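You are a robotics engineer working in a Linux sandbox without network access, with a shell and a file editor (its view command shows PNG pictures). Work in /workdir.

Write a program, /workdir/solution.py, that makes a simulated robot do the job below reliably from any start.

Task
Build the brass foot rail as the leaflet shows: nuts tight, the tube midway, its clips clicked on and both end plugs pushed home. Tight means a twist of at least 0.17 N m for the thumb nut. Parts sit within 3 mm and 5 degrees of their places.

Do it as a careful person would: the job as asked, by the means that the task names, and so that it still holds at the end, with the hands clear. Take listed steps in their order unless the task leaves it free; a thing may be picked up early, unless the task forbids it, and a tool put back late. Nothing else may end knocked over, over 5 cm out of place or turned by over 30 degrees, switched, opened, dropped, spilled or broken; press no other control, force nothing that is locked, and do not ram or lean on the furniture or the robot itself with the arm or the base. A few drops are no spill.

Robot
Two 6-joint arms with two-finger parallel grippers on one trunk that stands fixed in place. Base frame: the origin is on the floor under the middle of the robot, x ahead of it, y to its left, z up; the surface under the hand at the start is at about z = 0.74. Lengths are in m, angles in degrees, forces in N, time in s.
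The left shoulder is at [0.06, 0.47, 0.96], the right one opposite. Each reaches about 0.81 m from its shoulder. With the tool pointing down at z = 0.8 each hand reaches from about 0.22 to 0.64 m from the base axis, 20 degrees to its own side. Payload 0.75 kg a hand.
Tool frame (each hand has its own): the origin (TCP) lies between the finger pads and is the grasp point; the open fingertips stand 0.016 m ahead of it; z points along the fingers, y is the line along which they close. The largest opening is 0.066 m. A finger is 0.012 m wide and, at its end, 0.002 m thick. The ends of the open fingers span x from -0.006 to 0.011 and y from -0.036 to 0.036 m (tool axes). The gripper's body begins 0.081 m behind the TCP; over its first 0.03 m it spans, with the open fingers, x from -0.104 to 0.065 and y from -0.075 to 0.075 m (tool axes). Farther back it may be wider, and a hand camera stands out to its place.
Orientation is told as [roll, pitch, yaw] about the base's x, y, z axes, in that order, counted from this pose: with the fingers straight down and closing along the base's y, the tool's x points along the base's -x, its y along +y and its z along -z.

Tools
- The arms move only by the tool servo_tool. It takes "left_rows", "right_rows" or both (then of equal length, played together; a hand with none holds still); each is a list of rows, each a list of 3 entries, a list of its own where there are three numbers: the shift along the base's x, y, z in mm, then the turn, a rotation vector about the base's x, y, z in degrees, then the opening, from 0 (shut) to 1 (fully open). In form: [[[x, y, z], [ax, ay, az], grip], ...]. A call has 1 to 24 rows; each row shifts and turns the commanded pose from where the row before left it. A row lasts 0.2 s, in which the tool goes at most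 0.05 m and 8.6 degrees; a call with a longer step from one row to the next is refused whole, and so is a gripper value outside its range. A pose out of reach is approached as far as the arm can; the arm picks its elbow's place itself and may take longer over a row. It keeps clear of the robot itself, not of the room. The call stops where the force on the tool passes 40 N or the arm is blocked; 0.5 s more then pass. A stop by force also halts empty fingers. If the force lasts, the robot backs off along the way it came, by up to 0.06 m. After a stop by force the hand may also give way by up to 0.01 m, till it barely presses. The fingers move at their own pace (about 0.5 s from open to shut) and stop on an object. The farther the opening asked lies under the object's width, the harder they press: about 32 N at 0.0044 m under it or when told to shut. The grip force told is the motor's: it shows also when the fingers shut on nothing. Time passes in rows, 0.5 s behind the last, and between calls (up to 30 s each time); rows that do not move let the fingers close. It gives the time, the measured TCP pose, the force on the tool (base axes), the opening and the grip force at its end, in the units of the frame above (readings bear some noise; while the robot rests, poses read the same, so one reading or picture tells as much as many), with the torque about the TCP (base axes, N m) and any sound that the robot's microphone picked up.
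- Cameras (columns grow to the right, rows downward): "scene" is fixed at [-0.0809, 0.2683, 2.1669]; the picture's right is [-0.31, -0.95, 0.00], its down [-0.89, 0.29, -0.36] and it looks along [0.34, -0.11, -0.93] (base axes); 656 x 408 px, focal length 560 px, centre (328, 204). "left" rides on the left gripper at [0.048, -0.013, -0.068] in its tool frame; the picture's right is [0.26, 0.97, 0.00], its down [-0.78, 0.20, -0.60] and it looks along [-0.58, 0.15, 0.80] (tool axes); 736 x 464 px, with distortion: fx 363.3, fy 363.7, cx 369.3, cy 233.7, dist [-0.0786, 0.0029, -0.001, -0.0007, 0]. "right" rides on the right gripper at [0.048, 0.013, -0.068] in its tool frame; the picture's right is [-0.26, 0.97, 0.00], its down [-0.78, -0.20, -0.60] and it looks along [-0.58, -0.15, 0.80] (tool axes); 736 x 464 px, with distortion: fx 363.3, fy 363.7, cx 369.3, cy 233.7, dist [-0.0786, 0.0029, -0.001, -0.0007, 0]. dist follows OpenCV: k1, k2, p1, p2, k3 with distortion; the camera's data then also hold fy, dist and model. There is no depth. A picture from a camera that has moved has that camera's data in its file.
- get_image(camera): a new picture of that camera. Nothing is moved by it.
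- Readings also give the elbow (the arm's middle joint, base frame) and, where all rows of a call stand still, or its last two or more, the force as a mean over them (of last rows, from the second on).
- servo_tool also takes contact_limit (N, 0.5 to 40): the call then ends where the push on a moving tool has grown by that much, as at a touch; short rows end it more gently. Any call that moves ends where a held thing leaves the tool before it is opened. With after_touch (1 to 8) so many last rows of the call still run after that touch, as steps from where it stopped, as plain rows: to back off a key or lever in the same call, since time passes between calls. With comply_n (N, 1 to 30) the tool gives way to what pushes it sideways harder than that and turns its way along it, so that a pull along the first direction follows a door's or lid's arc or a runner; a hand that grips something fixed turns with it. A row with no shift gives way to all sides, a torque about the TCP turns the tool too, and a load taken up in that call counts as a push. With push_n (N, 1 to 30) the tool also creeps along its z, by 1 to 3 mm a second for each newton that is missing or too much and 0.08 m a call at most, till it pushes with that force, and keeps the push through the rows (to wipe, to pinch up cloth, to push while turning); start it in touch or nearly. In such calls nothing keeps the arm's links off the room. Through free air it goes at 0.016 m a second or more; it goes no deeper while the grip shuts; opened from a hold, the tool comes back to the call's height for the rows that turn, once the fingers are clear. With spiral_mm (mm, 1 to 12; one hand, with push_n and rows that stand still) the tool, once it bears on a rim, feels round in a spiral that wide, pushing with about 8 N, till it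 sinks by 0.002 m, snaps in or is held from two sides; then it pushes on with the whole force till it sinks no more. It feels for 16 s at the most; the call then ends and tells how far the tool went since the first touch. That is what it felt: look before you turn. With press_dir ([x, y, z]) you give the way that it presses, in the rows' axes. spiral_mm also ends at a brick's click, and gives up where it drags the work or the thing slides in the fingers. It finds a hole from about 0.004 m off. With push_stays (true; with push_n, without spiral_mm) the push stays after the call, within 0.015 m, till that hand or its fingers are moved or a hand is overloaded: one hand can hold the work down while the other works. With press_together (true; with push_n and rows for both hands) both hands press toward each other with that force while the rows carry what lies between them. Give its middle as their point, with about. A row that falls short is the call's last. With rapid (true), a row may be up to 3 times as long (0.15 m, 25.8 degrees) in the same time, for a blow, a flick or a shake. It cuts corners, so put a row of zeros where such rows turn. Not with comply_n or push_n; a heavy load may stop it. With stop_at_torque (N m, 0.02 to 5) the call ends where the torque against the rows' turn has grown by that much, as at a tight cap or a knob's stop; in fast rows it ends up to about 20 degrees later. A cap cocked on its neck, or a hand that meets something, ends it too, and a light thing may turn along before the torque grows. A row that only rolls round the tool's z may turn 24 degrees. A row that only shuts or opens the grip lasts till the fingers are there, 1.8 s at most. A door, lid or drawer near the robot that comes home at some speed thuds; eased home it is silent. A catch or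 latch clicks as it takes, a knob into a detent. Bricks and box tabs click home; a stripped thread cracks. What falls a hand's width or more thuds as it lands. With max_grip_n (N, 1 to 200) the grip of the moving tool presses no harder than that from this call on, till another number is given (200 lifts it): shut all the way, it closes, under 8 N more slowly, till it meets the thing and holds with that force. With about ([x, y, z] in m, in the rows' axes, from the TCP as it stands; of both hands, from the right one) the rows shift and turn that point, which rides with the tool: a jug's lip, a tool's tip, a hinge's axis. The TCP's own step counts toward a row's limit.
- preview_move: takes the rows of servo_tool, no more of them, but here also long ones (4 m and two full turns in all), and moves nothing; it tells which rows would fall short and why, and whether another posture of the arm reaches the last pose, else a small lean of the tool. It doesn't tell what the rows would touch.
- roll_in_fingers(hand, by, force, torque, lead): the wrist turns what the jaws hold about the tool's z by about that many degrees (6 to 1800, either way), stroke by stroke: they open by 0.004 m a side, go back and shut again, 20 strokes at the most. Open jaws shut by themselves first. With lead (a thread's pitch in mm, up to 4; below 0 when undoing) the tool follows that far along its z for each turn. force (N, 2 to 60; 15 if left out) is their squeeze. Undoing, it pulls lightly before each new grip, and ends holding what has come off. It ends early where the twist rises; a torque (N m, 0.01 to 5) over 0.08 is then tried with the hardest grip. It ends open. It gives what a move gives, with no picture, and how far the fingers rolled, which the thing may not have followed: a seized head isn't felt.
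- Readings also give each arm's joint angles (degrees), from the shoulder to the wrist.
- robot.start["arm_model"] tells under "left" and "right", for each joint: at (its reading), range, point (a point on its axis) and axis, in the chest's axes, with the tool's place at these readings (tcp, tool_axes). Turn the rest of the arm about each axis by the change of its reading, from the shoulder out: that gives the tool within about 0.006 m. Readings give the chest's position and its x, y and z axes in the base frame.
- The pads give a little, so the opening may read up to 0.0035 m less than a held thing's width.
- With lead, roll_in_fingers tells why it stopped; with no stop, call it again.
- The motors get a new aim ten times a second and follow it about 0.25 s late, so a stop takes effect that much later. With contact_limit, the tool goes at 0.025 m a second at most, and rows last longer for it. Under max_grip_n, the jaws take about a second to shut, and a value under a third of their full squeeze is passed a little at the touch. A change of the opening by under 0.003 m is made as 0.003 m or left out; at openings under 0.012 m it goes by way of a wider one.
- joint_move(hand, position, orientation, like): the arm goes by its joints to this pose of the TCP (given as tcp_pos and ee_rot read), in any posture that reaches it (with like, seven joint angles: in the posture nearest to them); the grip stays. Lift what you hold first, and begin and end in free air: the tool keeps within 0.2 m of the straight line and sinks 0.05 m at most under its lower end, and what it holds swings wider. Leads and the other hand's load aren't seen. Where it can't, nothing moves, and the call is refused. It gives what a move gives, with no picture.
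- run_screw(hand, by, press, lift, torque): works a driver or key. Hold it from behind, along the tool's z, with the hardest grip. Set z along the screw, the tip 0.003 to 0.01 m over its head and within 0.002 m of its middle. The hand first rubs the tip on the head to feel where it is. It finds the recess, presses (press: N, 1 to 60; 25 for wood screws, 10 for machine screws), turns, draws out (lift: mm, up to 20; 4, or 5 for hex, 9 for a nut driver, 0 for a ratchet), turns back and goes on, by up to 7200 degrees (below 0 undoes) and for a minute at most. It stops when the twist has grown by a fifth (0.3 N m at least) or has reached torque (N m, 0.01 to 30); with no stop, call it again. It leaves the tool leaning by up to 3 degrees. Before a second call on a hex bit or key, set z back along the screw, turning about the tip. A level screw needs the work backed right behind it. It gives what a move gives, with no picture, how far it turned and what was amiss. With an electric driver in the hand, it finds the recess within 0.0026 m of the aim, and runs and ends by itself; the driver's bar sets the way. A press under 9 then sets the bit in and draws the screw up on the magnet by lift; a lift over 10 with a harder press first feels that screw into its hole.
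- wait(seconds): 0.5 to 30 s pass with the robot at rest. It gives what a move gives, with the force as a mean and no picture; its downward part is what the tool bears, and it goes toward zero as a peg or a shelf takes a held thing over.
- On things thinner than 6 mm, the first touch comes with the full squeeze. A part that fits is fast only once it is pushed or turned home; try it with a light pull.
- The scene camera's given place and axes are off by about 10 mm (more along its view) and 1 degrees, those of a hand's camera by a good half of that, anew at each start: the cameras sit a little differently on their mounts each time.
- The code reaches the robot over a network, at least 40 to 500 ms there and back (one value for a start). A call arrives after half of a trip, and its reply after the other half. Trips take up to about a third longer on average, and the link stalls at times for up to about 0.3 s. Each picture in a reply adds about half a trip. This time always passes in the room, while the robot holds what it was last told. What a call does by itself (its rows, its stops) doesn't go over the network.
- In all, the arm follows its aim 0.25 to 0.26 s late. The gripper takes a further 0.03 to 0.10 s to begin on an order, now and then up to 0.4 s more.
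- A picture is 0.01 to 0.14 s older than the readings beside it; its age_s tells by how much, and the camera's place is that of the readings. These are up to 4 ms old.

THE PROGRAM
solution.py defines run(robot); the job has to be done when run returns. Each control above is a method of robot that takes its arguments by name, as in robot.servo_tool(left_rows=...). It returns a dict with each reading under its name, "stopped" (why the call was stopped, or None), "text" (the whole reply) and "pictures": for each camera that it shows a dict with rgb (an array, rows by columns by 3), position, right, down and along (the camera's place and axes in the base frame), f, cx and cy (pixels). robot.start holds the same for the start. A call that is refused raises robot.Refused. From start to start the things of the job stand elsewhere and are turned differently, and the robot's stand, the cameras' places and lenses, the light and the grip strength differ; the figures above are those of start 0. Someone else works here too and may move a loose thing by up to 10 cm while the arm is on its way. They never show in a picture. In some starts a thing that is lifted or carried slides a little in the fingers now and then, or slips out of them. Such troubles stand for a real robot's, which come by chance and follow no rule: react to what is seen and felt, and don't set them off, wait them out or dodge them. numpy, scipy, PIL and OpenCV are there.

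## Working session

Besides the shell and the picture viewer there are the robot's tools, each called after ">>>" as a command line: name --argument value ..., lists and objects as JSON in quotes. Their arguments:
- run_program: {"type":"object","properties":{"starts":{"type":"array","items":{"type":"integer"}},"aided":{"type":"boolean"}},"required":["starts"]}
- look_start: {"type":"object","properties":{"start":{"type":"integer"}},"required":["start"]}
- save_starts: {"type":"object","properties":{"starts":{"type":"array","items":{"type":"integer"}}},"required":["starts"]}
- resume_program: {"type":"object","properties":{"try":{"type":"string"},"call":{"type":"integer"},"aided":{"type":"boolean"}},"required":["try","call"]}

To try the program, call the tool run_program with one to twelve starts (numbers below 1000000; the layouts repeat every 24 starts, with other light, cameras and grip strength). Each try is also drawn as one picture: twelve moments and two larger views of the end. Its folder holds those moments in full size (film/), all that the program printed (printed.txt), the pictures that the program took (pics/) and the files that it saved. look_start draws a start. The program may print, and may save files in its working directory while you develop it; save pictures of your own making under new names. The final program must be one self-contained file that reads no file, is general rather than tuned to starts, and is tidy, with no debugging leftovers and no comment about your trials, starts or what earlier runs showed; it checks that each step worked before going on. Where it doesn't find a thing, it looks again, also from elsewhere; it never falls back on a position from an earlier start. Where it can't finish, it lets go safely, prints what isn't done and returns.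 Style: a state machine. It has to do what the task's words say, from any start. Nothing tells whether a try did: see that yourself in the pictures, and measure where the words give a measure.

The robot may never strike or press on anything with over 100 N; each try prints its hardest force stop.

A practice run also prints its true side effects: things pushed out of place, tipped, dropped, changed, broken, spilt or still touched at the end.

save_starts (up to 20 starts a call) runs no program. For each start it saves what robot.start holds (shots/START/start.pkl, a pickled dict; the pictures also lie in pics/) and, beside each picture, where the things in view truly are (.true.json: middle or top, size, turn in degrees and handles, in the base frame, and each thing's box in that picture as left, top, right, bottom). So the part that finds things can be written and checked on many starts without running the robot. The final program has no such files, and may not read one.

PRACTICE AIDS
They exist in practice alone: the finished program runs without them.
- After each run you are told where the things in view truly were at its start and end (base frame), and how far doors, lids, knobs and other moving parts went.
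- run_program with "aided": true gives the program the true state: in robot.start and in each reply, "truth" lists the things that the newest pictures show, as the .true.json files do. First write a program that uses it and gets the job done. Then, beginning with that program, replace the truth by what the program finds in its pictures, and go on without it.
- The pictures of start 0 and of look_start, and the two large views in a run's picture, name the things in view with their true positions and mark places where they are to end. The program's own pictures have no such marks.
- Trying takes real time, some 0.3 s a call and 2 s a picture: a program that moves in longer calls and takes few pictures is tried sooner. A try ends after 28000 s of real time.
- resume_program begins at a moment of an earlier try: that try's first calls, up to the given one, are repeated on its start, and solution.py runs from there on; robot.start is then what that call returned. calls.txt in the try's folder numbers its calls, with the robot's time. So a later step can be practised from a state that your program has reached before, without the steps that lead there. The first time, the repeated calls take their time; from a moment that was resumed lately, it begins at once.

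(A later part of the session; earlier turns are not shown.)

```bash
cd /workdir && wc -l src/*.py && ls dev | tr '\n' ' '
```

```text
    80 src/00_head.py
   121 src/10_shapes.py
    80 src/12_kit.py
   113 src/20_picture.py
   246 src/30_model.py
   154 src/35_find.py
    53 src/40_kin.py
   144 src/45_arm.py
    75 src/47_room.py
   262 src/50_rig.py
   170 src/52_survey.py
   325 src/55_plan.py
   249 src/60_carry.py
   119 src/70_nuts.py
   195 src/80_tube.py
   171 src/90_job.py
  2557 total
aided.py base0.py base1.py boards.pkl boards_true.pkl build.py cal.pkl col.py e0.py e1.py e10.py e11.py e12.py e13.py e14.py e15.py e16.py e17.py e18.py e19.py e2.py e20.py e3.py e4.py e5.py e6.py e7.py e8.py e9.py e_cal.py e_step.py ed.py ed1.py ed2.py eh.py eo.py ep.py ev.sh ew.py fake.py lay.py lib.py lint.py mont.py old_60_carry.py old_aided.py pic.py pics.py rec.py replay.py servo.pkl shapefit.py sim.py src_0630 src_0845 src_0900 src_1000 st.py sub.py t1.py t10.py t11.py t12.py t13.py t14.py t15.py t16.py t17.py t18.py t19.py t2.py t20.py t21.py t22.py t23.py t24.py t25.py t26.py t27.py t28.py t29.py t3.py t30.py t31.py t32.py t33.py t34.py t35.py t36.py t37.py t4.py t40.py t5.py t6.py t6b.py t7.out t7.py t8.py t9.py truths.py ts.py 
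```

```bash
cd /workdir && cat src/55_plan.py
```

```text
# ---------------------------------------------------------------- choosing grasps

class Hold:
    """A way to hold a part: the pads' place on it, the line of closing, and the tool's lean about that line."""

    def __init__(self, point, closing, width, lean, cost=0.0, beyond=0.0):
        ahead = -EY if closing[2] else -EZ
        R = np.c_[np.cross(closing, ahead), closing, ahead] @ turn(EY * lean * DEG)
        self.tool = pose(np.array(point) * MM - R @ (PAD + EZ * beyond * MM), R)
        self.lean, self.width = lean, width * MM
        self.opening = min(self.width + 0.016, Arm.OPENING)
        self.cost = cost + min((lean / 45) ** 2, 2)


def holds_for(kind, upright=True):
    leans = [0] + [s * a for a in (12, 24, 33, 40, 46, 51, *(() if upright else range(60, 181, 15))) for s in BOTH]
    spots = {"block": [((x, 0, 10), EY, 50, abs(x) / 40, 0) for x in (0, 20, -20, 40, -40)],
             "bracket": [((0, 0, 30.5), EX, 23.6, 0, 0)],
             "clip": [((0, 0, 14), EY, 56, 0, 0), ((0, 0, 9.7), EX, 23.6, 0.5, 23.7)],
             "plug": [((0, 0, 31), EY, 38, 0, 0)],
             "nut": [((0, 0, 8.5), EY, 21.6, 0, 0)]}[kind]
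    if not upright:
        spots += {"block": [((x, 0, 9), EZ, 18, 2 + abs(x) / 40, -15) for x in (0, 30, -30)],
                  "bracket": [((x, 0, 2.4), EY, 40, 3, 0) for x in (35, -35)],
                  "nut": [((0, 0, 6), EZ, 12, 3, -3)]}.get(kind, [])
    return [Hold(point, closing, width, lean, cost, beyond) for point, closing, width, cost, beyond in spots for lean in leans]


@functools.lru_cache
def likenesses(kind):
    """The turns that leave a part looking as it was."""
    flips = [np.eye(4)] + [pose(EZ * SHAPES[kind].high[2], turn(EX * np.pi))] * (kind in TWO_FACED)
    return [pose(R=turn(EZ * a * DEG)) @ flip for a in range(0, 360, 15 if kind in ROUND else 180) for flip in flips]


def backed(T, distance):
    return shifted(T, -T[:3, 2] * distance)


def crowding(room, poses, width, least=2 * MM, least_body=0.0):
    """A cost for the hand's nearness to things at these poses; infinite if it would touch."""
    fingers = min(room.finger_gap(T, width, table=False) for T in poses)
    body = min(room.body_gap(T) for T in poses)
    if fingers < least or body < least_body:
        return np.inf
    return 2 * max(1 - fingers / 0.008, 0) + max(1 - body / 0.012, 0)


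def best_reach(arm, room, kind, T_part, hold, out=EZ * 0.04, opening=None, planning=True):
    """The cheapest tool pose, and its cost, by which an arm holds a part at this pose and draws it out."""
    options, opening = [], opening or hold.opening
    margins = (2 * MM, 0.0) if planning else (0.0, -3 * MM)
    for like in likenesses(kind):
        T = T_part @ like @ hold.tool
        cost = strain(arm, T, planning) if T[2, 2] < 0.5 else np.inf
        if cost < np.inf and carry(T, FINGER_SKIN + FINGER_SIDE * opening / 2)[:, 2].min() > TABLE_Z - 3 * MM + margins[0]:
            options.append((cost + 0.3 * sum(strain(arm, near, planning) for near in (shifted(T, out), backed(T, 0.055))), T))
    best = np.inf, None
    for cost, T in sorted(options, key=lambda option: option[0]):
        if cost >= best[0]:
            break
        cost += crowding(room, [T], opening, *margins)
        if cost < best[0]:
            cost += crowding(room, [backed(T, 0.012), backed(T, 0.025), backed(T, 0.05), shifted(T, out / 2)], opening, *margins) / 2
            best = min(best, (cost, T), key=lambda option: option[0])
    return best


class Place:
    """Where a part belongs. It goes in against its own z, meets its seat `clear` from home, and is let go `short` of it.

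    It counts as in its seat up to `most` from home.
    """

    def __init__(self, rig, kind, home, clear=0.0, short=0.0, most=2.5 * MM, host=None):
        self.rig, self.kind, self.home, self.host = rig, kind, home, host
        self.clear, self.short, self.most = clear, short, most
        self.part, self.finished, self.tries, self.turns = None, False, 0, 0.0

    @property
    def base(self):
        """What the part sits on, if that is there; else the board."""
        return self.host.part if self.host and self.host.part else self.rig.board

    def at(self, out=0.0):
        """The part's pose that far from home."""
        base = self.base.T if self.base is self.rig.board else self.base.T @ inv(self.host.home)
        return base @ self.home @ pose(EZ * out)

    @property
    def axis(self):
        return self.at()[:3, 2]

    def reach(self, arm, room, hold, planning=True):
        return best_reach(arm, room, self.kind, self.at(self.short), hold, self.axis * (self.clear - self.short + 0.024),
                          self.opening(hold), planning)

    def opening(self, hold):
        return min(hold.opening, hold.width + (0.007 if self.kind == "nut" else 0.013))

    def miss(self, part):
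        """How far a part is from home, along the place's axes, and by what angle it is off."""
        T = inv(self.at()) @ part.T
        return T[:3, 3], angle_between(T[:3, 2], EZ) if self.kind in ROUND else norm(turn_of(T[:3, :3]))


def lay_out(rig):
    """The places of all parts, in the leaflet's order."""
    blocks = [Place(rig, "block", pose((s * PAIR_X, 0, BLOCK_Z)), STUD_TOP - BLOCK_Z) for s in BOTH]
    brackets = [Place(rig, "bracket", pose((s * PAIR_X, 0, BRACKET_Z)), STUD_TOP - BRACKET_Z) for s in BOTH]
    nuts = [Place(rig, "nut", pose((x, 0, PLATE_Z)), STUD_TOP - PLATE_Z, THREAD_Z - PLATE_Z + MM, 12 * MM) for x in STUD_X]
    tube = Place(rig, "tube", pose((0, 0, AXIS_Z - TUBE_RADIUS)))
    clips = [Place(rig, "clip", pose((s * PAIR_X, 0, AXIS_Z - CLIP_AXIS)), CLIP_AXIS, 4 * MM, 8 * MM, bracket)
             for s, bracket in zip(BOTH, brackets)]
    plugs = [Place(rig, "plug", pose((s * (TUBE_HALF - SPIGOT), 0, AXIS_Z), turn(EY * s * np.pi / 2)),
                   SPIGOT, 7 * MM, 23 * MM, tube) for s in BOTH]
    return blocks + brackets + nuts + [tube] + clips + plugs


class Leg:
    """One carry: the part, the arm, its hold, the tool's pose at the grasp, and where it is put down, if not fitted."""

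    def __init__(self, cost, part, arm, hold, grasp=None, rest=None):
        self.cost, self.part, self.arm, self.hold, self.grasp, self.rest = cost, part, arm, hold, grasp, rest


def hold_cost(rig, arm, hold):
    """A hold grows dearer with each setback that it has met."""
    return hold.cost + 0.7 * rig.failed.count((arm, hold.lean, hold.width))


def cheapest(legs, count=1):
    return sorted((leg for leg in legs if leg.cost < np.inf), key=lambda leg: leg.cost)[:count]


def grasps_of(rig, part, room, T_part=None, arms=None):
    """All ways to pick a part up, the cheapest first."""
    T_part, legs = part.T if T_part is None else T_part, []
    for arm, hold in itertools.product(arms or rig.arms, holds_for(part.kind, T_part[2, 2] > 0.9)):
        cost, T = best_reach(arm, room, part.kind, T_part, hold)
        legs.append(Leg(cost + hold_cost(rig, arm, hold), part, arm, hold, T))
    return cheapest(legs, len(legs))


def plan_leg(rig, place):
    """The next carry that brings some loose part toward a place, or None."""
    grasps = [leg for part in rig.loose(place.kind) for leg in grasps_of(rig, part, rig.room(part))]
    endings = {}

    def ending(arm, hold):
        key = arm, hold.tool.tobytes()
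        if key not in endings:
            endings[key] = place.reach(arm, rig.room(), hold)[0] + hold_cost(rig, arm, hold)
        return endings[key]

    legs = cheapest(Leg(leg.cost + ending(leg.arm, leg.hold), leg.part, leg.arm, leg.hold, leg.grasp) for leg in grasps)
    if not legs or legs[0].cost > 6:
        takers = cheapest((Leg(ending(arm, hold), None, arm, hold) for arm in rig.arms for hold in holds_for(place.kind)), 60)
        for part in rig.loose(place.kind):
            steep = [leg for leg in grasps if leg.part is part and abs(leg.hold.lean) < 55]
            legs += plan_relay(rig, steep, takers, rig.room(part), 0.0115)
    for part in () if cheapest(legs) else rig.loose(place.kind):
        legs += plan_turning(rig, [leg for leg in grasps if leg.part is part])
    return (cheapest(legs) or [None])[0]


def plan_relay(rig, grasps, takers, later_room, margin, tip=UPRIGHT):
    """The best carry, if any, that puts a part down, tipped as given, where one of the takers can pick it up."""
    if not grasps or not takers:
        return []
    part, relays = grasps[0].part, []
    room = rig.room(part)

    def least(legs, room, rest):
        best = np.inf, None
        for leg in legs:
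            if leg.cost < best[0]:
                best = min(best, (leg.cost + best_reach(leg.arm, room, part.kind, rest, leg.hold)[0], leg), key=lambda pair: pair[0])
        return best

    for rest in resting_places(rig, part, [room, later_room], margin, grasps[0].arm, takers[0].arm, tip):
        cost, leg = least(grasps, room, rest)
        if leg is not None:
            relays += cheapest([Leg(3 + cost + least(takers, later_room, rest)[0], part, leg.arm, leg.hold, leg.grasp, rest)])
        if len(relays) >= 15:
            break
    return cheapest(relays)


def plan_turning(rig, grasps):
    """A carry, if any, that lets a fallen part drop upright on a free spot, or at least lays it there nearer to upright."""
    if not grasps:
        return []
    part, arm = grasps[0].part, grasps[0].arm
    grasps = [leg for leg in grasps if leg.arm is arm]
    for tip in LEANS[part.kind] + TIPS[part.kind]:
        takers = grasps if tip in LEANS[part.kind] or norm(tip) > 90 else [Leg(hold.cost, None, arm, hold) for hold in holds_for(part.kind)]
        R = turn(np.array(tip) * DEG)
        level = [leg for leg in grasps if min((R @ like[:3, :3] @ leg.hold.tool[:3, 2])[2] for like in likenesses(part.kind)) < -0.55]
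        legs = plan_relay(rig, level, takers, rig.room(part), 0.03, tip)
        if legs:
            return legs
    return []


def surely_table(rig, point):
    """Whether a point is well within the table top that surrounds the clamped board."""
    return bool((np.abs(point - rig.board.p)[:2] < (0.265, 0.52)).all())


def footprint(part, T):
    """Points under a part at pose T, a little over what it lies on."""
    points = carry(T, part.shape.hull)
    points[:, 2] = points[:, 2].min() + 0.012
    return thin_out(points, 4 * MM)


def resting_places(rig, part, rooms, margin, giver, taker, tip=UPRIGHT):
    """Free poses on the table or the board's middle, those first that both arms reach best."""
    spots = [np.array([x, y, TABLE_Z]) for x in rig.board.p[0] + np.arange(-0.26, 0.1, 0.0125) for y in np.arange(-0.48, 0.49, 0.03)]
    spots = [spot for spot in spots if surely_table(rig, spot)]
    spots += [] if any(tip) else [carry(rig.board.T, (0, y, BOARD_TOP)) for y in (-0.02, 0.02)]

    def awkwardness(spot):
        far = [norm((spot - arm.linkage.shoulder)[:2]) for arm in (giver, taker)]
        return sum(((d - 0.45) / 0.15) ** 2 for d in far) + 0.2 * norm(spot - part.p)

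    stance = lying(part.kind, tip, -TABLE_Z)
    points, count = footprint(part, stance), 0
    for spot in sorted(spots, key=awkwardness):
        for yaw in range(0, 360 if any(tip) else 1 if part.kind in ROUND else 180, 30):
            T = flat_pose(*spot, yaw * DEG)
            if all(room.gap_to(carry(T, points), table=False) > margin for room in rooms):
                count += 1
                yield T @ stance
        if count > 250:
            return


def room_for(rig, places, part):
    """The room as it may be at a part's turn, when the places up to those of its kind are filled."""
    earlier = list(itertools.takewhile(lambda place: place.kind != part.kind, places))
    room = rig.room(part, *[other for place in earlier for other in rig.loose(place.kind)])
    room.bodies += [(SHAPES[place.kind], inv(place.at())) for place in places if place in earlier or place.kind == part.kind]
    return room


# ---------------------------------------------------------------- drawing parts nearer

FINGERTIP = np.array([[-1, 0, 16], [9, 0, 16]]) * MM
HOLES = {"nut": [(0, 0, 0.012)], "block": [(s * 0.05, 0, 0.0181) for s in BOTH], "bracket": [(s * 0.05, 0, 0.0047) for s in BOTH]}


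class Drag:
    """Drawing a part over the table by the shut fingertips' corner, set in one of its holes."""

    def __init__(self, cost, part, arm, hole, poses, end):
        self.cost, self.part, self.arm, self.hole, self.poses, self.end = cost, part, arm, hole, poses, end


def best_hook(arm, room, point, stances, easiest=30):
    """Of some (swing, lean, flip) in degrees, the cheapest to set the fingertips' corner in a hole: cost, pose, stance."""
    bearing, best = np.arctan2(*(point - arm.linkage.shoulder)[1::-1]), (np.inf, None, None)
    for stance in stances:
        swing, lean, flip = np.array(stance) * DEG
        R = turn(EZ * (bearing + swing)) @ turn(-EY * lean) @ turn(EZ * flip) @ TOOL_DOWN
        corners = FINGERTIP @ R.T
        T = pose(point - EZ * 1.5 * MM - corners[corners[:, 2].argmin()], R)
        cost = strain(arm, T) + 0.3 * strain(arm, backed(T, 0.055)) + 0.2 * abs(lean - easiest * DEG) + 0.1 * abs(swing)
        if cost < best[0]:
            best = min(best, (cost + crowding(room, [T], 0, 0.5 * MM), T, stance), key=lambda hook: hook[0])
    return best


def trailed(T, hole, step):
    """A part's pose after its hole is drawn on by a small step; the rest of it trails behind."""
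    point = carry(T, hole)
    swing = np.cross(unit((point - T[:3, 3]) * [1, 1, 0]), step) / 0.08 * (hole[0] != 0)
    return pose(point + step, turn(swing)) @ pose(-point) @ T


def plan_drag(rig, part):
    """The best way to draw an upright part to where it can be picked up, or None."""
    room, points, drags = rig.room(part), footprint(part, np.eye(4)), []
    least_gap = min(room.gap_to(carry(part.T, points), False) - 2 * MM, 4 * MM)
    changes = np.array(list(itertools.product((0, -5, 5), (0, -3, 3), (0,))))
    for arm, hole in itertools.product(rig.arms, HOLES.get(part.kind, ()) if part.T[2, 2] > 0.9 else ()):
        first = best_hook(arm, room, carry(part.T, hole), itertools.product(range(-60, 61, 10), range(18, 50, 3), (0, 180)))
        for heading in yaw_of(rig.board.T) + np.arange(0, 360, 15) * DEG if first[0] < np.inf else ():
            T, hooks, step = part.T, [first], turn(EZ * heading) @ EX * 0.01
            for count in range(1, 24):
                T = trailed(T, hole, step)
                if room.gap_to(carry(T, points), False) < least_gap or not surely_table(rig, T[:3, 3]):
                    break
                hooks.append(best_hook(arm, room, carry(T, hole), hooks[-1][2] + changes))
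                cost = max(hook[0] for hook in hooks) + 0.1 * count
                if cost >= min([drag.cost for drag in drags] + [np.inf]):
                    break
                if count % 2 == 0:
                    drags += [Drag(cost + leg.cost, part, arm, hole, [hook[1] for hook in hooks], T)
                              for leg in grasps_of(rig, part, room, T, [arm])[:1]]
    return (cheapest(drags) or [None])[0]


def plan_clearing(rig, places):
    """A carry or a drag that brings a part out of where the rail would stand in the way of picking it up."""
    blocked = []
    for part in rig.loose():
        if part.kind != "tube":
            later = room_for(rig, places, part)
            cost = min([leg.cost for leg in grasps_of(rig, part, later)] + [np.inf])
            if cost > 4:
                grasps = grasps_of(rig, part, rig.room(part))
                blocked.append((grasps[0].cost if grasps else np.inf, cost, part, grasps, later))
    for now, cost, part, grasps, later in sorted(blocked, key=lambda entry: entry[0]):
        drag = plan_drag(rig, part) if now > 5.5 else None
        if drag is not None and drag.cost < now + 2:
            return drag
        if now < cost - 1:
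            takers = [Leg(hold.cost, None, grasps[0].arm, hold) for hold in holds_for(part.kind)]
            for leg in plan_relay(rig, [leg for leg in grasps if abs(leg.hold.lean) < 55], cheapest(takers, 15), later, 0.029):
                return leg
    return None
```

```bash
cd /workdir && cat src/00_head.py src/12_kit.py src/35_find.py src/47_room.py
```

```text
"""Builds the brass foot rail: blocks, brackets, nuts, tube, clips, plugs.

All lengths are in metres and all angles in radians unless a name says otherwise.
Poses are 4 x 4 matrices. Every part's frame has its origin in the middle of its
underside as it first stands on the table.
"""
import functools
import itertools

import cv2
import numpy as np
from scipy.optimize import linprog
from scipy.spatial.transform import Rotation

MM = 1e-3
DEG = np.pi / 180
TABLE_Z = 0.74
HANDS = ("left", "right")
EX, EY, EZ = np.eye(3)
TOOL_DOWN = np.diag([-1.0, 1.0, -1.0])


# ---------------------------------------------------------------- poses

def norm(v):
    return float(np.linalg.norm(v))


def unit(v):
    return v / np.maximum(np.linalg.norm(v, axis=-1, keepdims=True), 1e-12)


def turn(vector):
    return cv2.Rodrigues(np.asarray(vector, float))[0]


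def turn_of(R):
    return Rotation.from_matrix(R).as_rotvec()


def pose(p=(0, 0, 0), R=None):
    T = np.eye(4)
    T[:3, 3] = p
    if R is not None:
        T[:3, :3] = R
    return T


def flat_pose(x, y, z, yaw):
    return pose((x, y, z), turn(EZ * yaw))


def inv(T):
    return pose(-T[:3, :3].T @ T[:3, 3], T[:3, :3].T)


def carry(T, points):
    return np.asarray(points, float) @ T[:3, :3].T + T[:3, 3]


def shifted(T, shift):
    return pose(T[:3, 3] + shift, T[:3, :3])


def gap(A, B):
    """The shift and the turn, in the outer frame, that take pose A to pose B."""
    return np.r_[B[:3, 3] - A[:3, 3], turn_of(B[:3, :3] @ A[:3, :3].T)]


def moved(T, step):
    return pose(T[:3, 3] + step[:3], turn(step[3:]) @ T[:3, :3])


def yaw_of(T):
    return float(np.arctan2(T[1, 0], T[0, 0]))


def angle_between(a, b):
    return float(np.arccos(np.clip(unit(a) @ unit(b), -1, 1)))


BOTH = (-1, 1)


def board_shape():
    stud = [(0, 19.9), (2.85, 19.9), (2.85, 58.4), (2.15, 59.7), (0, 59.7)]
    return Shape([(box((-229.8, 229.8), (-54.8, 54.8), (0, 19.9)), WALNUT)]
                 + [(lathe(stud, at=(x, 0, 0), sides=16), STEEL) for x in (-185, -85, 85, 185)]
                 + [(box((-12, 12), (s * 54.8, s * 77), (0, 1.5)), STEEL) for s in BOTH], step=1.51)


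def block_shape():
    return Shape([(box((-70, 70), (-24.9, 24.9), (0, 18.1)), OAK)] + [hole(3.7, s * 50, 18.1) for s in BOTH])


def bracket_shape():
    post = [(0, 4.7), (16, 4.7), (10.6, 8.5), (10.6, 29.6), (0, 29.6)]
    return Shape([(box((-64, 64), (-19.9, 19.9), (0, 4.7)), BRASS), (lathe(post, sides=24), BRASS),
                  (ring(19.4, 24.4, -11.8, 11.8, at=(0, 0, 52), axis="x", span=(180, 360), sides=16), BRASS)]
                 + [(box((s * 8.2, s * 11.8), (t * 23.4, t * 27.7), (41.5, 51.9)), BRASS) for s in BOTH for t in BOTH]
                 + [hole(3.6, s * 50, 4.7) for s in BOTH])


def nut_shape():
    """Its knurled wall mirrors what is round it, so only its faces have a colour of their own."""
    wall = [(0, 0.02), (10.85, 0.02), (11.1, 1.5), (11.1, 10.5), (10.85, 11.98), (0, 11.98)]
    return Shape([(ring(0, 10.85, z, z + 0.02, sides=24), STEEL) for z in (11.98, 0)] + [(lathe(wall, sides=24), ANY), hole(3.5, 0, 12)])


def tube_shape():
    return Shape([(ring(16.5, 19, -220, 220, at=(0, 0, 19), axis="x", sides=48), BRASS)], step=3.01)


def clip_shape():
    return Shape([(ring(19.7, 24.6, -11.8, 11.8, at=(0, 0, 9.7), axis="x", span=(0, 180), sides=16), BRASS)]
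                 + [(box((-7.3, 7.3), (s * 23.4, s * 28), (0, 17.4)), BRASS) for s in BOTH])


def plug_shape():
    dome = [(19 * np.cos(a), 35.2 + 9.8 * np.sin(a)) for a in np.linspace(0, np.pi / 2, 7)]
    return Shape([(lathe([(0, 0), (14.15, 0), (15.6, 3), (15.6, 26.7), (19, 26.7)] + dome), BRASS)])


def finger_shape(side):
    cuts = [(15.2, -1.05, 8.95, 8.95, 1.16, -0.27, -0.27), (-18.8, -12.4, 15.4, 16, 15.7, 2.7, 3.4),
            (-45, -25, 30, 30, 22, 4, 4), (-62, -25, 32, 32, 24, 4, 4)]
    sections = [[(back, side * pad_back, z), (pad_front, side * pad, z), (front, side * outer, z), (back, side * outer, z)]
                for z, back, pad_front, front, outer, pad_back, pad in cuts]
    return Shape([(loft(sections), BLACK)], exact_above=-17)


def leaflet_shape():
    """The leaning leaflet; the hands also keep out of the room behind it, where its prop stands."""
    shape = Shape([(loft([[(x, 96, 0), (x, -37, 265), (x, -38, 265), (x, 95, 0)] for x in (-210, 210)]), PAPER)], step=5.01)
    shape.solids = [(np.array([0, -z / 4, z + 5]) * MM, np.array([210, 96 - z / 4, 5]) * MM, None) for z in range(0, 265, 10)]
    shape.low[1] = -0.096
    return shape


def tube_rests_shape():
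    return Shape([(box((s * 125, s * 155), (-32, 32), (0, 22)), OAK) for s in BOTH], step=5.01)


def trunk_shape():
    """The slab that carries the arms, from the chest."""
    return Shape([(box((-300, 184), (-640, 640), (-260, -121)), BLACK)], step=100)


SHAPES = {"board": board_shape(), "block": block_shape(), "bracket": bracket_shape(), "nut": nut_shape(),
          "tube": tube_shape(), "clip": clip_shape(), "plug": plug_shape(), "leaflet": leaflet_shape(),
          "tube rests": tube_rests_shape(), "trunk": trunk_shape(), "finger+": finger_shape(1), "finger-": finger_shape(-1)}
KIT = {"block": 2, "bracket": 2, "nut": 4, "tube": 1, "clip": 2, "plug": 2}
ROUND = ("nut", "plug")
TWO_FACED = ("nut", "block")
WEIGHT = {"block": 0.9, "bracket": 2.8, "nut": 0.3, "tube": 3.6, "clip": 0.7, "plug": 2.4}

# Heights over the table, and places along the board and the tube.
BOARD_TOP, BLOCK_Z, BRACKET_Z, PLATE_Z, THREAD_Z, STUD_TOP, AXIS_Z = np.array([20, 22.3, 40.7, 45.4, 52, 60, 92.6]) * MM
PAIR_X, STUD_X = 0.135, (-0.185, -0.085, 0.085, 0.185)
TUBE_HALF, TUBE_RADIUS, SPIGOT, PLUG_HEIGHT, CLIP_AXIS, CLIP_TOP = np.array([220, 19, 26.7, 45, 9.7, 34.3]) * MM

# ---------------------------------------------------------------- finding parts

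def lying(kind, tip=(0, 0, 0), rise=0.0):
    """The pose of a part that lies on the table, tipped over by a turn given in degrees."""
    R = turn(np.array(tip) * DEG)
    return pose((0, 0, TABLE_Z + rise - (SHAPES[kind].corners @ R.T)[:, 2].min()), R)


def silhouette(picture, shape, T, scale):
    """The mask of a shape at pose T, scaled, and the picture's pixel at the mask's corner."""
    pixels = picture.project(carry(inv(picture.camera.T) @ T, shape.triangles.reshape(-1, 3))).clip(-2000, 3000)
    corner = pixels.min(0) - 5 / scale
    mask = np.zeros(np.ceil((pixels.max(0) - corner) * scale + 6).astype(int)[::-1], np.uint8)
    corners = np.round((pixels - corner) * scale * 16).astype(np.int32).reshape(-1, 3, 2)
    a, b = corners[:, 1] - corners[:, 0], corners[:, 2] - corners[:, 0]
    for triangle in corners[a[:, 0] * b[:, 1] < a[:, 1] * b[:, 0]]:
        cv2.fillConvexPoly(mask, triangle, 1, cv2.LINE_8, 4)
    return mask, corner


def patch(size):
    return cv2.getStructuringElement(cv2.MORPH_ELLIPSE, (size, size))


def on_plane(picture, pixels, z):
    T = picture.camera.T
    rays = picture.rays(pixels) @ T[:3, :3].T
    return T[:3, 3] + rays * ((z - T[2, 3]) / np.minimum(rays[:, 2], -1e-3))[:, None]


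def match_shape(picture, shape, rest, yaws, pixel, reach, evidence, seen):
    """The pose near a pixel at which the shape, lying as at rest, covers the evidence best."""
    middle = carry(rest, shape.middle)
    spot = on_plane(picture, [pixel], middle[2])[0]
    distance = norm(spot - picture.camera.p)
    span = 2 * shape.radius * picture.focal[0] / distance
    if not 4 < span < 1200:
        return 0.0, rest
    scale = min(1.0, max(48, 24 * shape.radius / np.sort(shape.high - shape.low)[1]) / span)
    half = int((0.8 * span + reach) * scale) + 12
    corner = np.asarray(pixel) - half / scale
    warp = np.array([[scale, 0, -corner[0] * scale], [0, scale, -corner[1] * scale]])
    blur = max(1, int(1 / scale))
    evidence, seen = (cv2.warpAffine(cv2.blur(m, (blur, blur)), warp, (2 * half, 2 * half))
                      for m in (evidence * seen, seen))
    best = 0.0, rest
    for yaw in yaws:
        T = flat_pose(spot[0], spot[1], 0, yaw) @ shifted(rest, (-middle[0], -middle[1], 0))
        inner, origin = silhouette(picture, shape, T, scale)
        if max(inner.shape) >= 2 * half:
            continue
        border = (cv2.dilate(inner, np.ones((7, 7), np.uint8)) - inner).astype(np.float32)
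        inner = cv2.blur(inner.astype(np.float32), (3, 3)) * inner
        inner = np.clip(2 * inner - 1, 0, 1)
        hit, known, spill = (cv2.matchTemplate(a, b, cv2.TM_CCORR)
                             for a, b in ((evidence, inner), (seen, inner), (evidence, border)))
        score = hit / (0.75 * known + 0.25 * inner.sum() + spill * (0.6 * inner.sum() / border.sum() + 0.3))
        _, top, _, at = cv2.minMaxLoc(score)
        if top > best[0]:
            place = on_plane(picture, [pixel + corner + np.array(at) / scale - origin], middle[2])[0]
            best = top, shifted(T, place - spot)
    return best


class Expected:
    """What a picture should show by the present estimate, and where it shows the bare table or board."""

    CELL = 4

    def __init__(self, picture, bodies):
        self.picture = picture
        self.grid = picture.grid(self.CELL)
        T = picture.camera.T
        rays = picture.rays(self.grid) @ T[:3, :3].T
        depth, self.stuff, self.who = cast(bodies, T[:3, 3], rays)
        self.level = self.spread(T[2, 3] + rays[:, 2] * depth - TABLE_Z)
        self.bare = self.showing(TABLE, WALNUT)
        self.clear = cv2.erode(self.spread(~np.isin(self.stuff, (BLACK, PAPER))), patch(11))

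    def spread(self, cells):
        picture = self.picture
        cells = cells.reshape(picture.height // self.CELL, -1).astype(np.float32)
        return cv2.resize(cells, (picture.width, picture.height), interpolation=cv2.INTER_NEAREST)

    def showing(self, *materials):
        return cv2.erode(self.spread(np.isin(self.stuff, materials)), patch(11))

    def in_view(self, shape, T):
        """The share of a shape that is neither outside the picture nor behind the fingers or the leaflet."""
        pixels = self.picture.project(carry(inv(self.picture.camera.T) @ T, shape.hull))
        u, v = pixels[self.picture.inside(pixels, 3)].astype(int).T
        return self.clear[v, u].sum() / len(pixels)

    def presence(self, body):
        """The share of a body's pixels, those in deep shadow left out, that have its colour."""
        pixels = self.grid[(self.who == id(body)) & (self.stuff == body.shape.material)]
        lit = 1 - self.picture.shadow[tuple(pixels[:, ::-1].astype(int).T)]
        return self.picture.share(body.shape.material, pixels) @ lit / lit.sum() if lit.sum() > 5 else np.nan


def sightings(picture, expected, tips, on_parts):
    """(Score, kind, pose) of each part that explains a patch of colour on the bare table or board; steel also on_parts."""
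    colours = picture.material * np.float32(1 / 255)
    found = []
    for materials in ((OAK, BRASS), (STEEL,)):
        ground = expected.showing(TABLE, WALNUT, OAK, BRASS) if on_parts and STEEL in materials else expected.bare
        seen = ground * (1 - 0.7 * picture.shadow * expected.spread(expected.stuff != WALNUT))
        mask = (colours[list(materials)].max(0) * ground > 0.5).astype(np.uint8)
        mask = cv2.morphologyEx(cv2.morphologyEx(mask, cv2.MORPH_CLOSE, patch(3)), cv2.MORPH_OPEN, patch(5))
        _, labels, stats, middles = cv2.connectedComponentsWithStats(mask)
        for label in range(1, len(stats)):
            (*_, width, height, area), middle = stats[label], middles[label]
            level = np.percentile(expected.level[labels == label], 20)
            rise = min((0, BOARD_TOP, PLATE_Z), key=lambda z: abs(z - level))
            area *= (norm(on_plane(picture, [middle], TABLE_Z + rise + 0.015)[0] - picture.camera.p) / picture.focal[0]) ** 2
            options = []
            for kind, tip in tips:
                shape = SHAPES[kind]
                sides = np.sort(shape.high - shape.low)
                if shape.material in materials and 0.25 * sides[0] * sides[2] < area < 8 * sides[1] * sides[2]:
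                    yaws = np.arange(0, 360 if any(tip) else 1 if kind in ROUND else 180, min(20, 0.7 / shape.radius))
                    score, T = match_shape(picture, shape, lying(kind, tip, rise), yaws * DEG, middle, max(width, height) / 3,
                                           colours[shape.material], seen)
                    options.append((score - 0.03 * any(tip), kind, T))
            found += sorted(options, key=lambda option: -option[0])[:2]
    return sorted(found, key=lambda option: -option[0])


def let_down(props, shape, T):
    """The pose in which a shape comes to rest on the table and the props, when let down from over pose T."""
    middle = carry(T, shape.middle)
    steps = np.arange(-shape.radius, shape.radius, 3 * MM)
    spots = np.array([(x, y, 0) for x in steps for y in steps])
    under = shape.cast(carry(inv(T), middle - EZ * 2), unit(spots + EZ * 2) @ T[:3, :3])[0] - np.linalg.norm(spots + EZ * 2, axis=1)
    spots, under = spots[under < np.inf], under[under < np.inf]
    over = np.linalg.norm(spots - EZ * 2, axis=1) - cast(props, middle + EZ * 2, unit(spots - EZ * 2))[0]
    if np.ptp(over) < MM:
        return shifted(T, EZ * (over - under).max())
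    rise, along_x, along_y = linprog([1, 0, 0], -np.c_[np.ones(len(spots)), spots[:, :2]], under - over,
                                     bounds=[(None, None), (-0.6, 0.6), (-0.6, 0.6)]).x
    return pose(middle + EZ * rise, turn(np.arctan([along_y, -along_x, 0]))) @ pose(-middle) @ T


def propped(picture, props, shape, T):
    """Poses that look much like T in a picture, but in which a shape leans or lies on the props."""
    poses, middle = [], carry(T, shape.middle)
    ray = picture.camera.p - middle
    for rise in (0, 0.015, 0.03, 0.045):
        rest = let_down(props, shape, shifted(T, ray * rise / ray[2]))
        rest = shifted(rest, middle + ray * (carry(rest, shape.middle) - middle)[2] / ray[2] - carry(rest, shape.middle))
        if all(np.abs(carry(rest, shape.corners) - carry(other, shape.corners)).max() > 6 * MM for other in poses + [T]):
            poses.append(rest)
    return poses

# ---------------------------------------------------------------- room for the hands

def box_skin(x, y, z, spacing=12):
    grid = np.stack(np.meshgrid(*[np.linspace(a, b, int((b - a) / spacing) + 2) for a, b in (x, y, z)]), -1)
    inner = np.zeros(grid.shape[:3], bool)
    inner[1:-1, 1:-1, 1:-1] = True
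    return grid[~inner] * MM


def finger_skin(side):
    """Points on a finger, as it lies when the hand is shut."""
    z, low, high, inner, outer = np.array([[15.2, -1.5, 9.5, -0.3, 1.5], [-20, -13.5, 17.5, 3.3, 16.3], [-35, -19.5, 22, 4.8, 22.3],
                                           [-50, -25, 28, 6, 25], [-62, -20, 21, 7, 27], [-81, -25, 30, 7, 27]]).T
    points = []
    for level in np.r_[15.2:-45:-3.5, -50:-81:-8]:
        a, b, c, d = (np.interp(-level, -z, edge) for edge in (low, high, inner, outer))
        points += [(x, side * y, level) for x in np.linspace(a, b, 5) for y in (c, d)]
        points += [(x, side * (c + d) / 2, level) for x in (a, b)]
    return np.array(points) * MM


FINGER_SKIN = np.r_[finger_skin(1), finger_skin(-1)]
FINGER_SIDE = np.repeat([EY, -EY], len(FINGER_SKIN) // 2, 0)
BODY_SKIN = np.r_[box_skin((-30, 30), (-73, 73), (-105, -83)), box_skin((-32, 32), (-32, 32), (-225, -105), 20),
                  box_skin((-102, -32), (-25, 25), (-150, -106)), box_skin((30, 62), (-24, 24), (-92, -68))]
BODY_MARGIN = 7 * MM


class Room:
    """The table and the bodies on it, at their present estimates."""

    def __init__(self, bodies):
        self.bodies = [(body.shape, inv(body.T)) for body in bodies]

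    def gap_to(self, points, table=True):
        """The least distance of some points from anything; distances over 3 cm are not told apart."""
        least = min(0.03, points[:, 2].min() - TABLE_Z) if table else 0.03
        middle = points.mean(0)
        size = np.sqrt(((points - middle) ** 2).sum(1).max())
        for shape, back in self.bodies:
            if norm(carry(back, middle) - shape.middle) < size + shape.radius + least:
                local = carry(back, points)
                near = ((local > shape.low - 0.03) & (local < shape.high + 0.03)).all(1)
                if near.any():
                    least = min(least, shape.distance(local[near]).min())
        return least

    def finger_gap(self, T, width, table=True):
        return self.gap_to(carry(T, FINGER_SKIN + FINGER_SIDE * width / 2), table)

    def body_gap(self, T):
        return self.gap_to(carry(T, BODY_SKIN)) - BODY_MARGIN

    def arm_gap(self, arm, q, width, load):
        """The least gap of forearm, hand, fingers (as they are and at a new width) and load at joint readings q."""
        T = arm.true_at(q)
        elbow, wrist = arm.linkage.chain(q)[2][2:4]
        least = min(self.body_gap(T), self.finger_gap(T, width), self.finger_gap(T, arm.width),
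                    self.gap_to(np.linspace(elbow, wrist, 12) - EZ * 0.03) - 0.015)
        return least if load is None else min(least, self.gap_to(carry(T, load)))


def strain(arm, T, planning=True):
    """How awkward a pose is for an arm: about 0 to 3, or infinite if it is out of reach. Plans keep some leeway."""
    linkage = arm.linkage
    if linkage.stretch(T) > 0.615:
        return np.inf
    q = arm.joints_for(T)
    spare = np.minimum(q - linkage.LOW, linkage.HIGH - q) / DEG
    if (spare < (0 if planning else -linkage.LEEWAY / DEG)).any() or q[4] < (12 if planning else 8) * DEG:
        return np.inf
    return float((np.maximum(1 - spare / [20, 10, 25, 25, 12, 25], 0) ** 2).sum()
                 + 2 * max(1 - max(spare[2], 0) / 8, 0) ** 2 + max(1 - (q[4] / DEG - 12) / 20, 0) ** 2 + 0.3 * (q[3] / 2) ** 2 + 0.1 * (q[5] / 2) ** 2)
```

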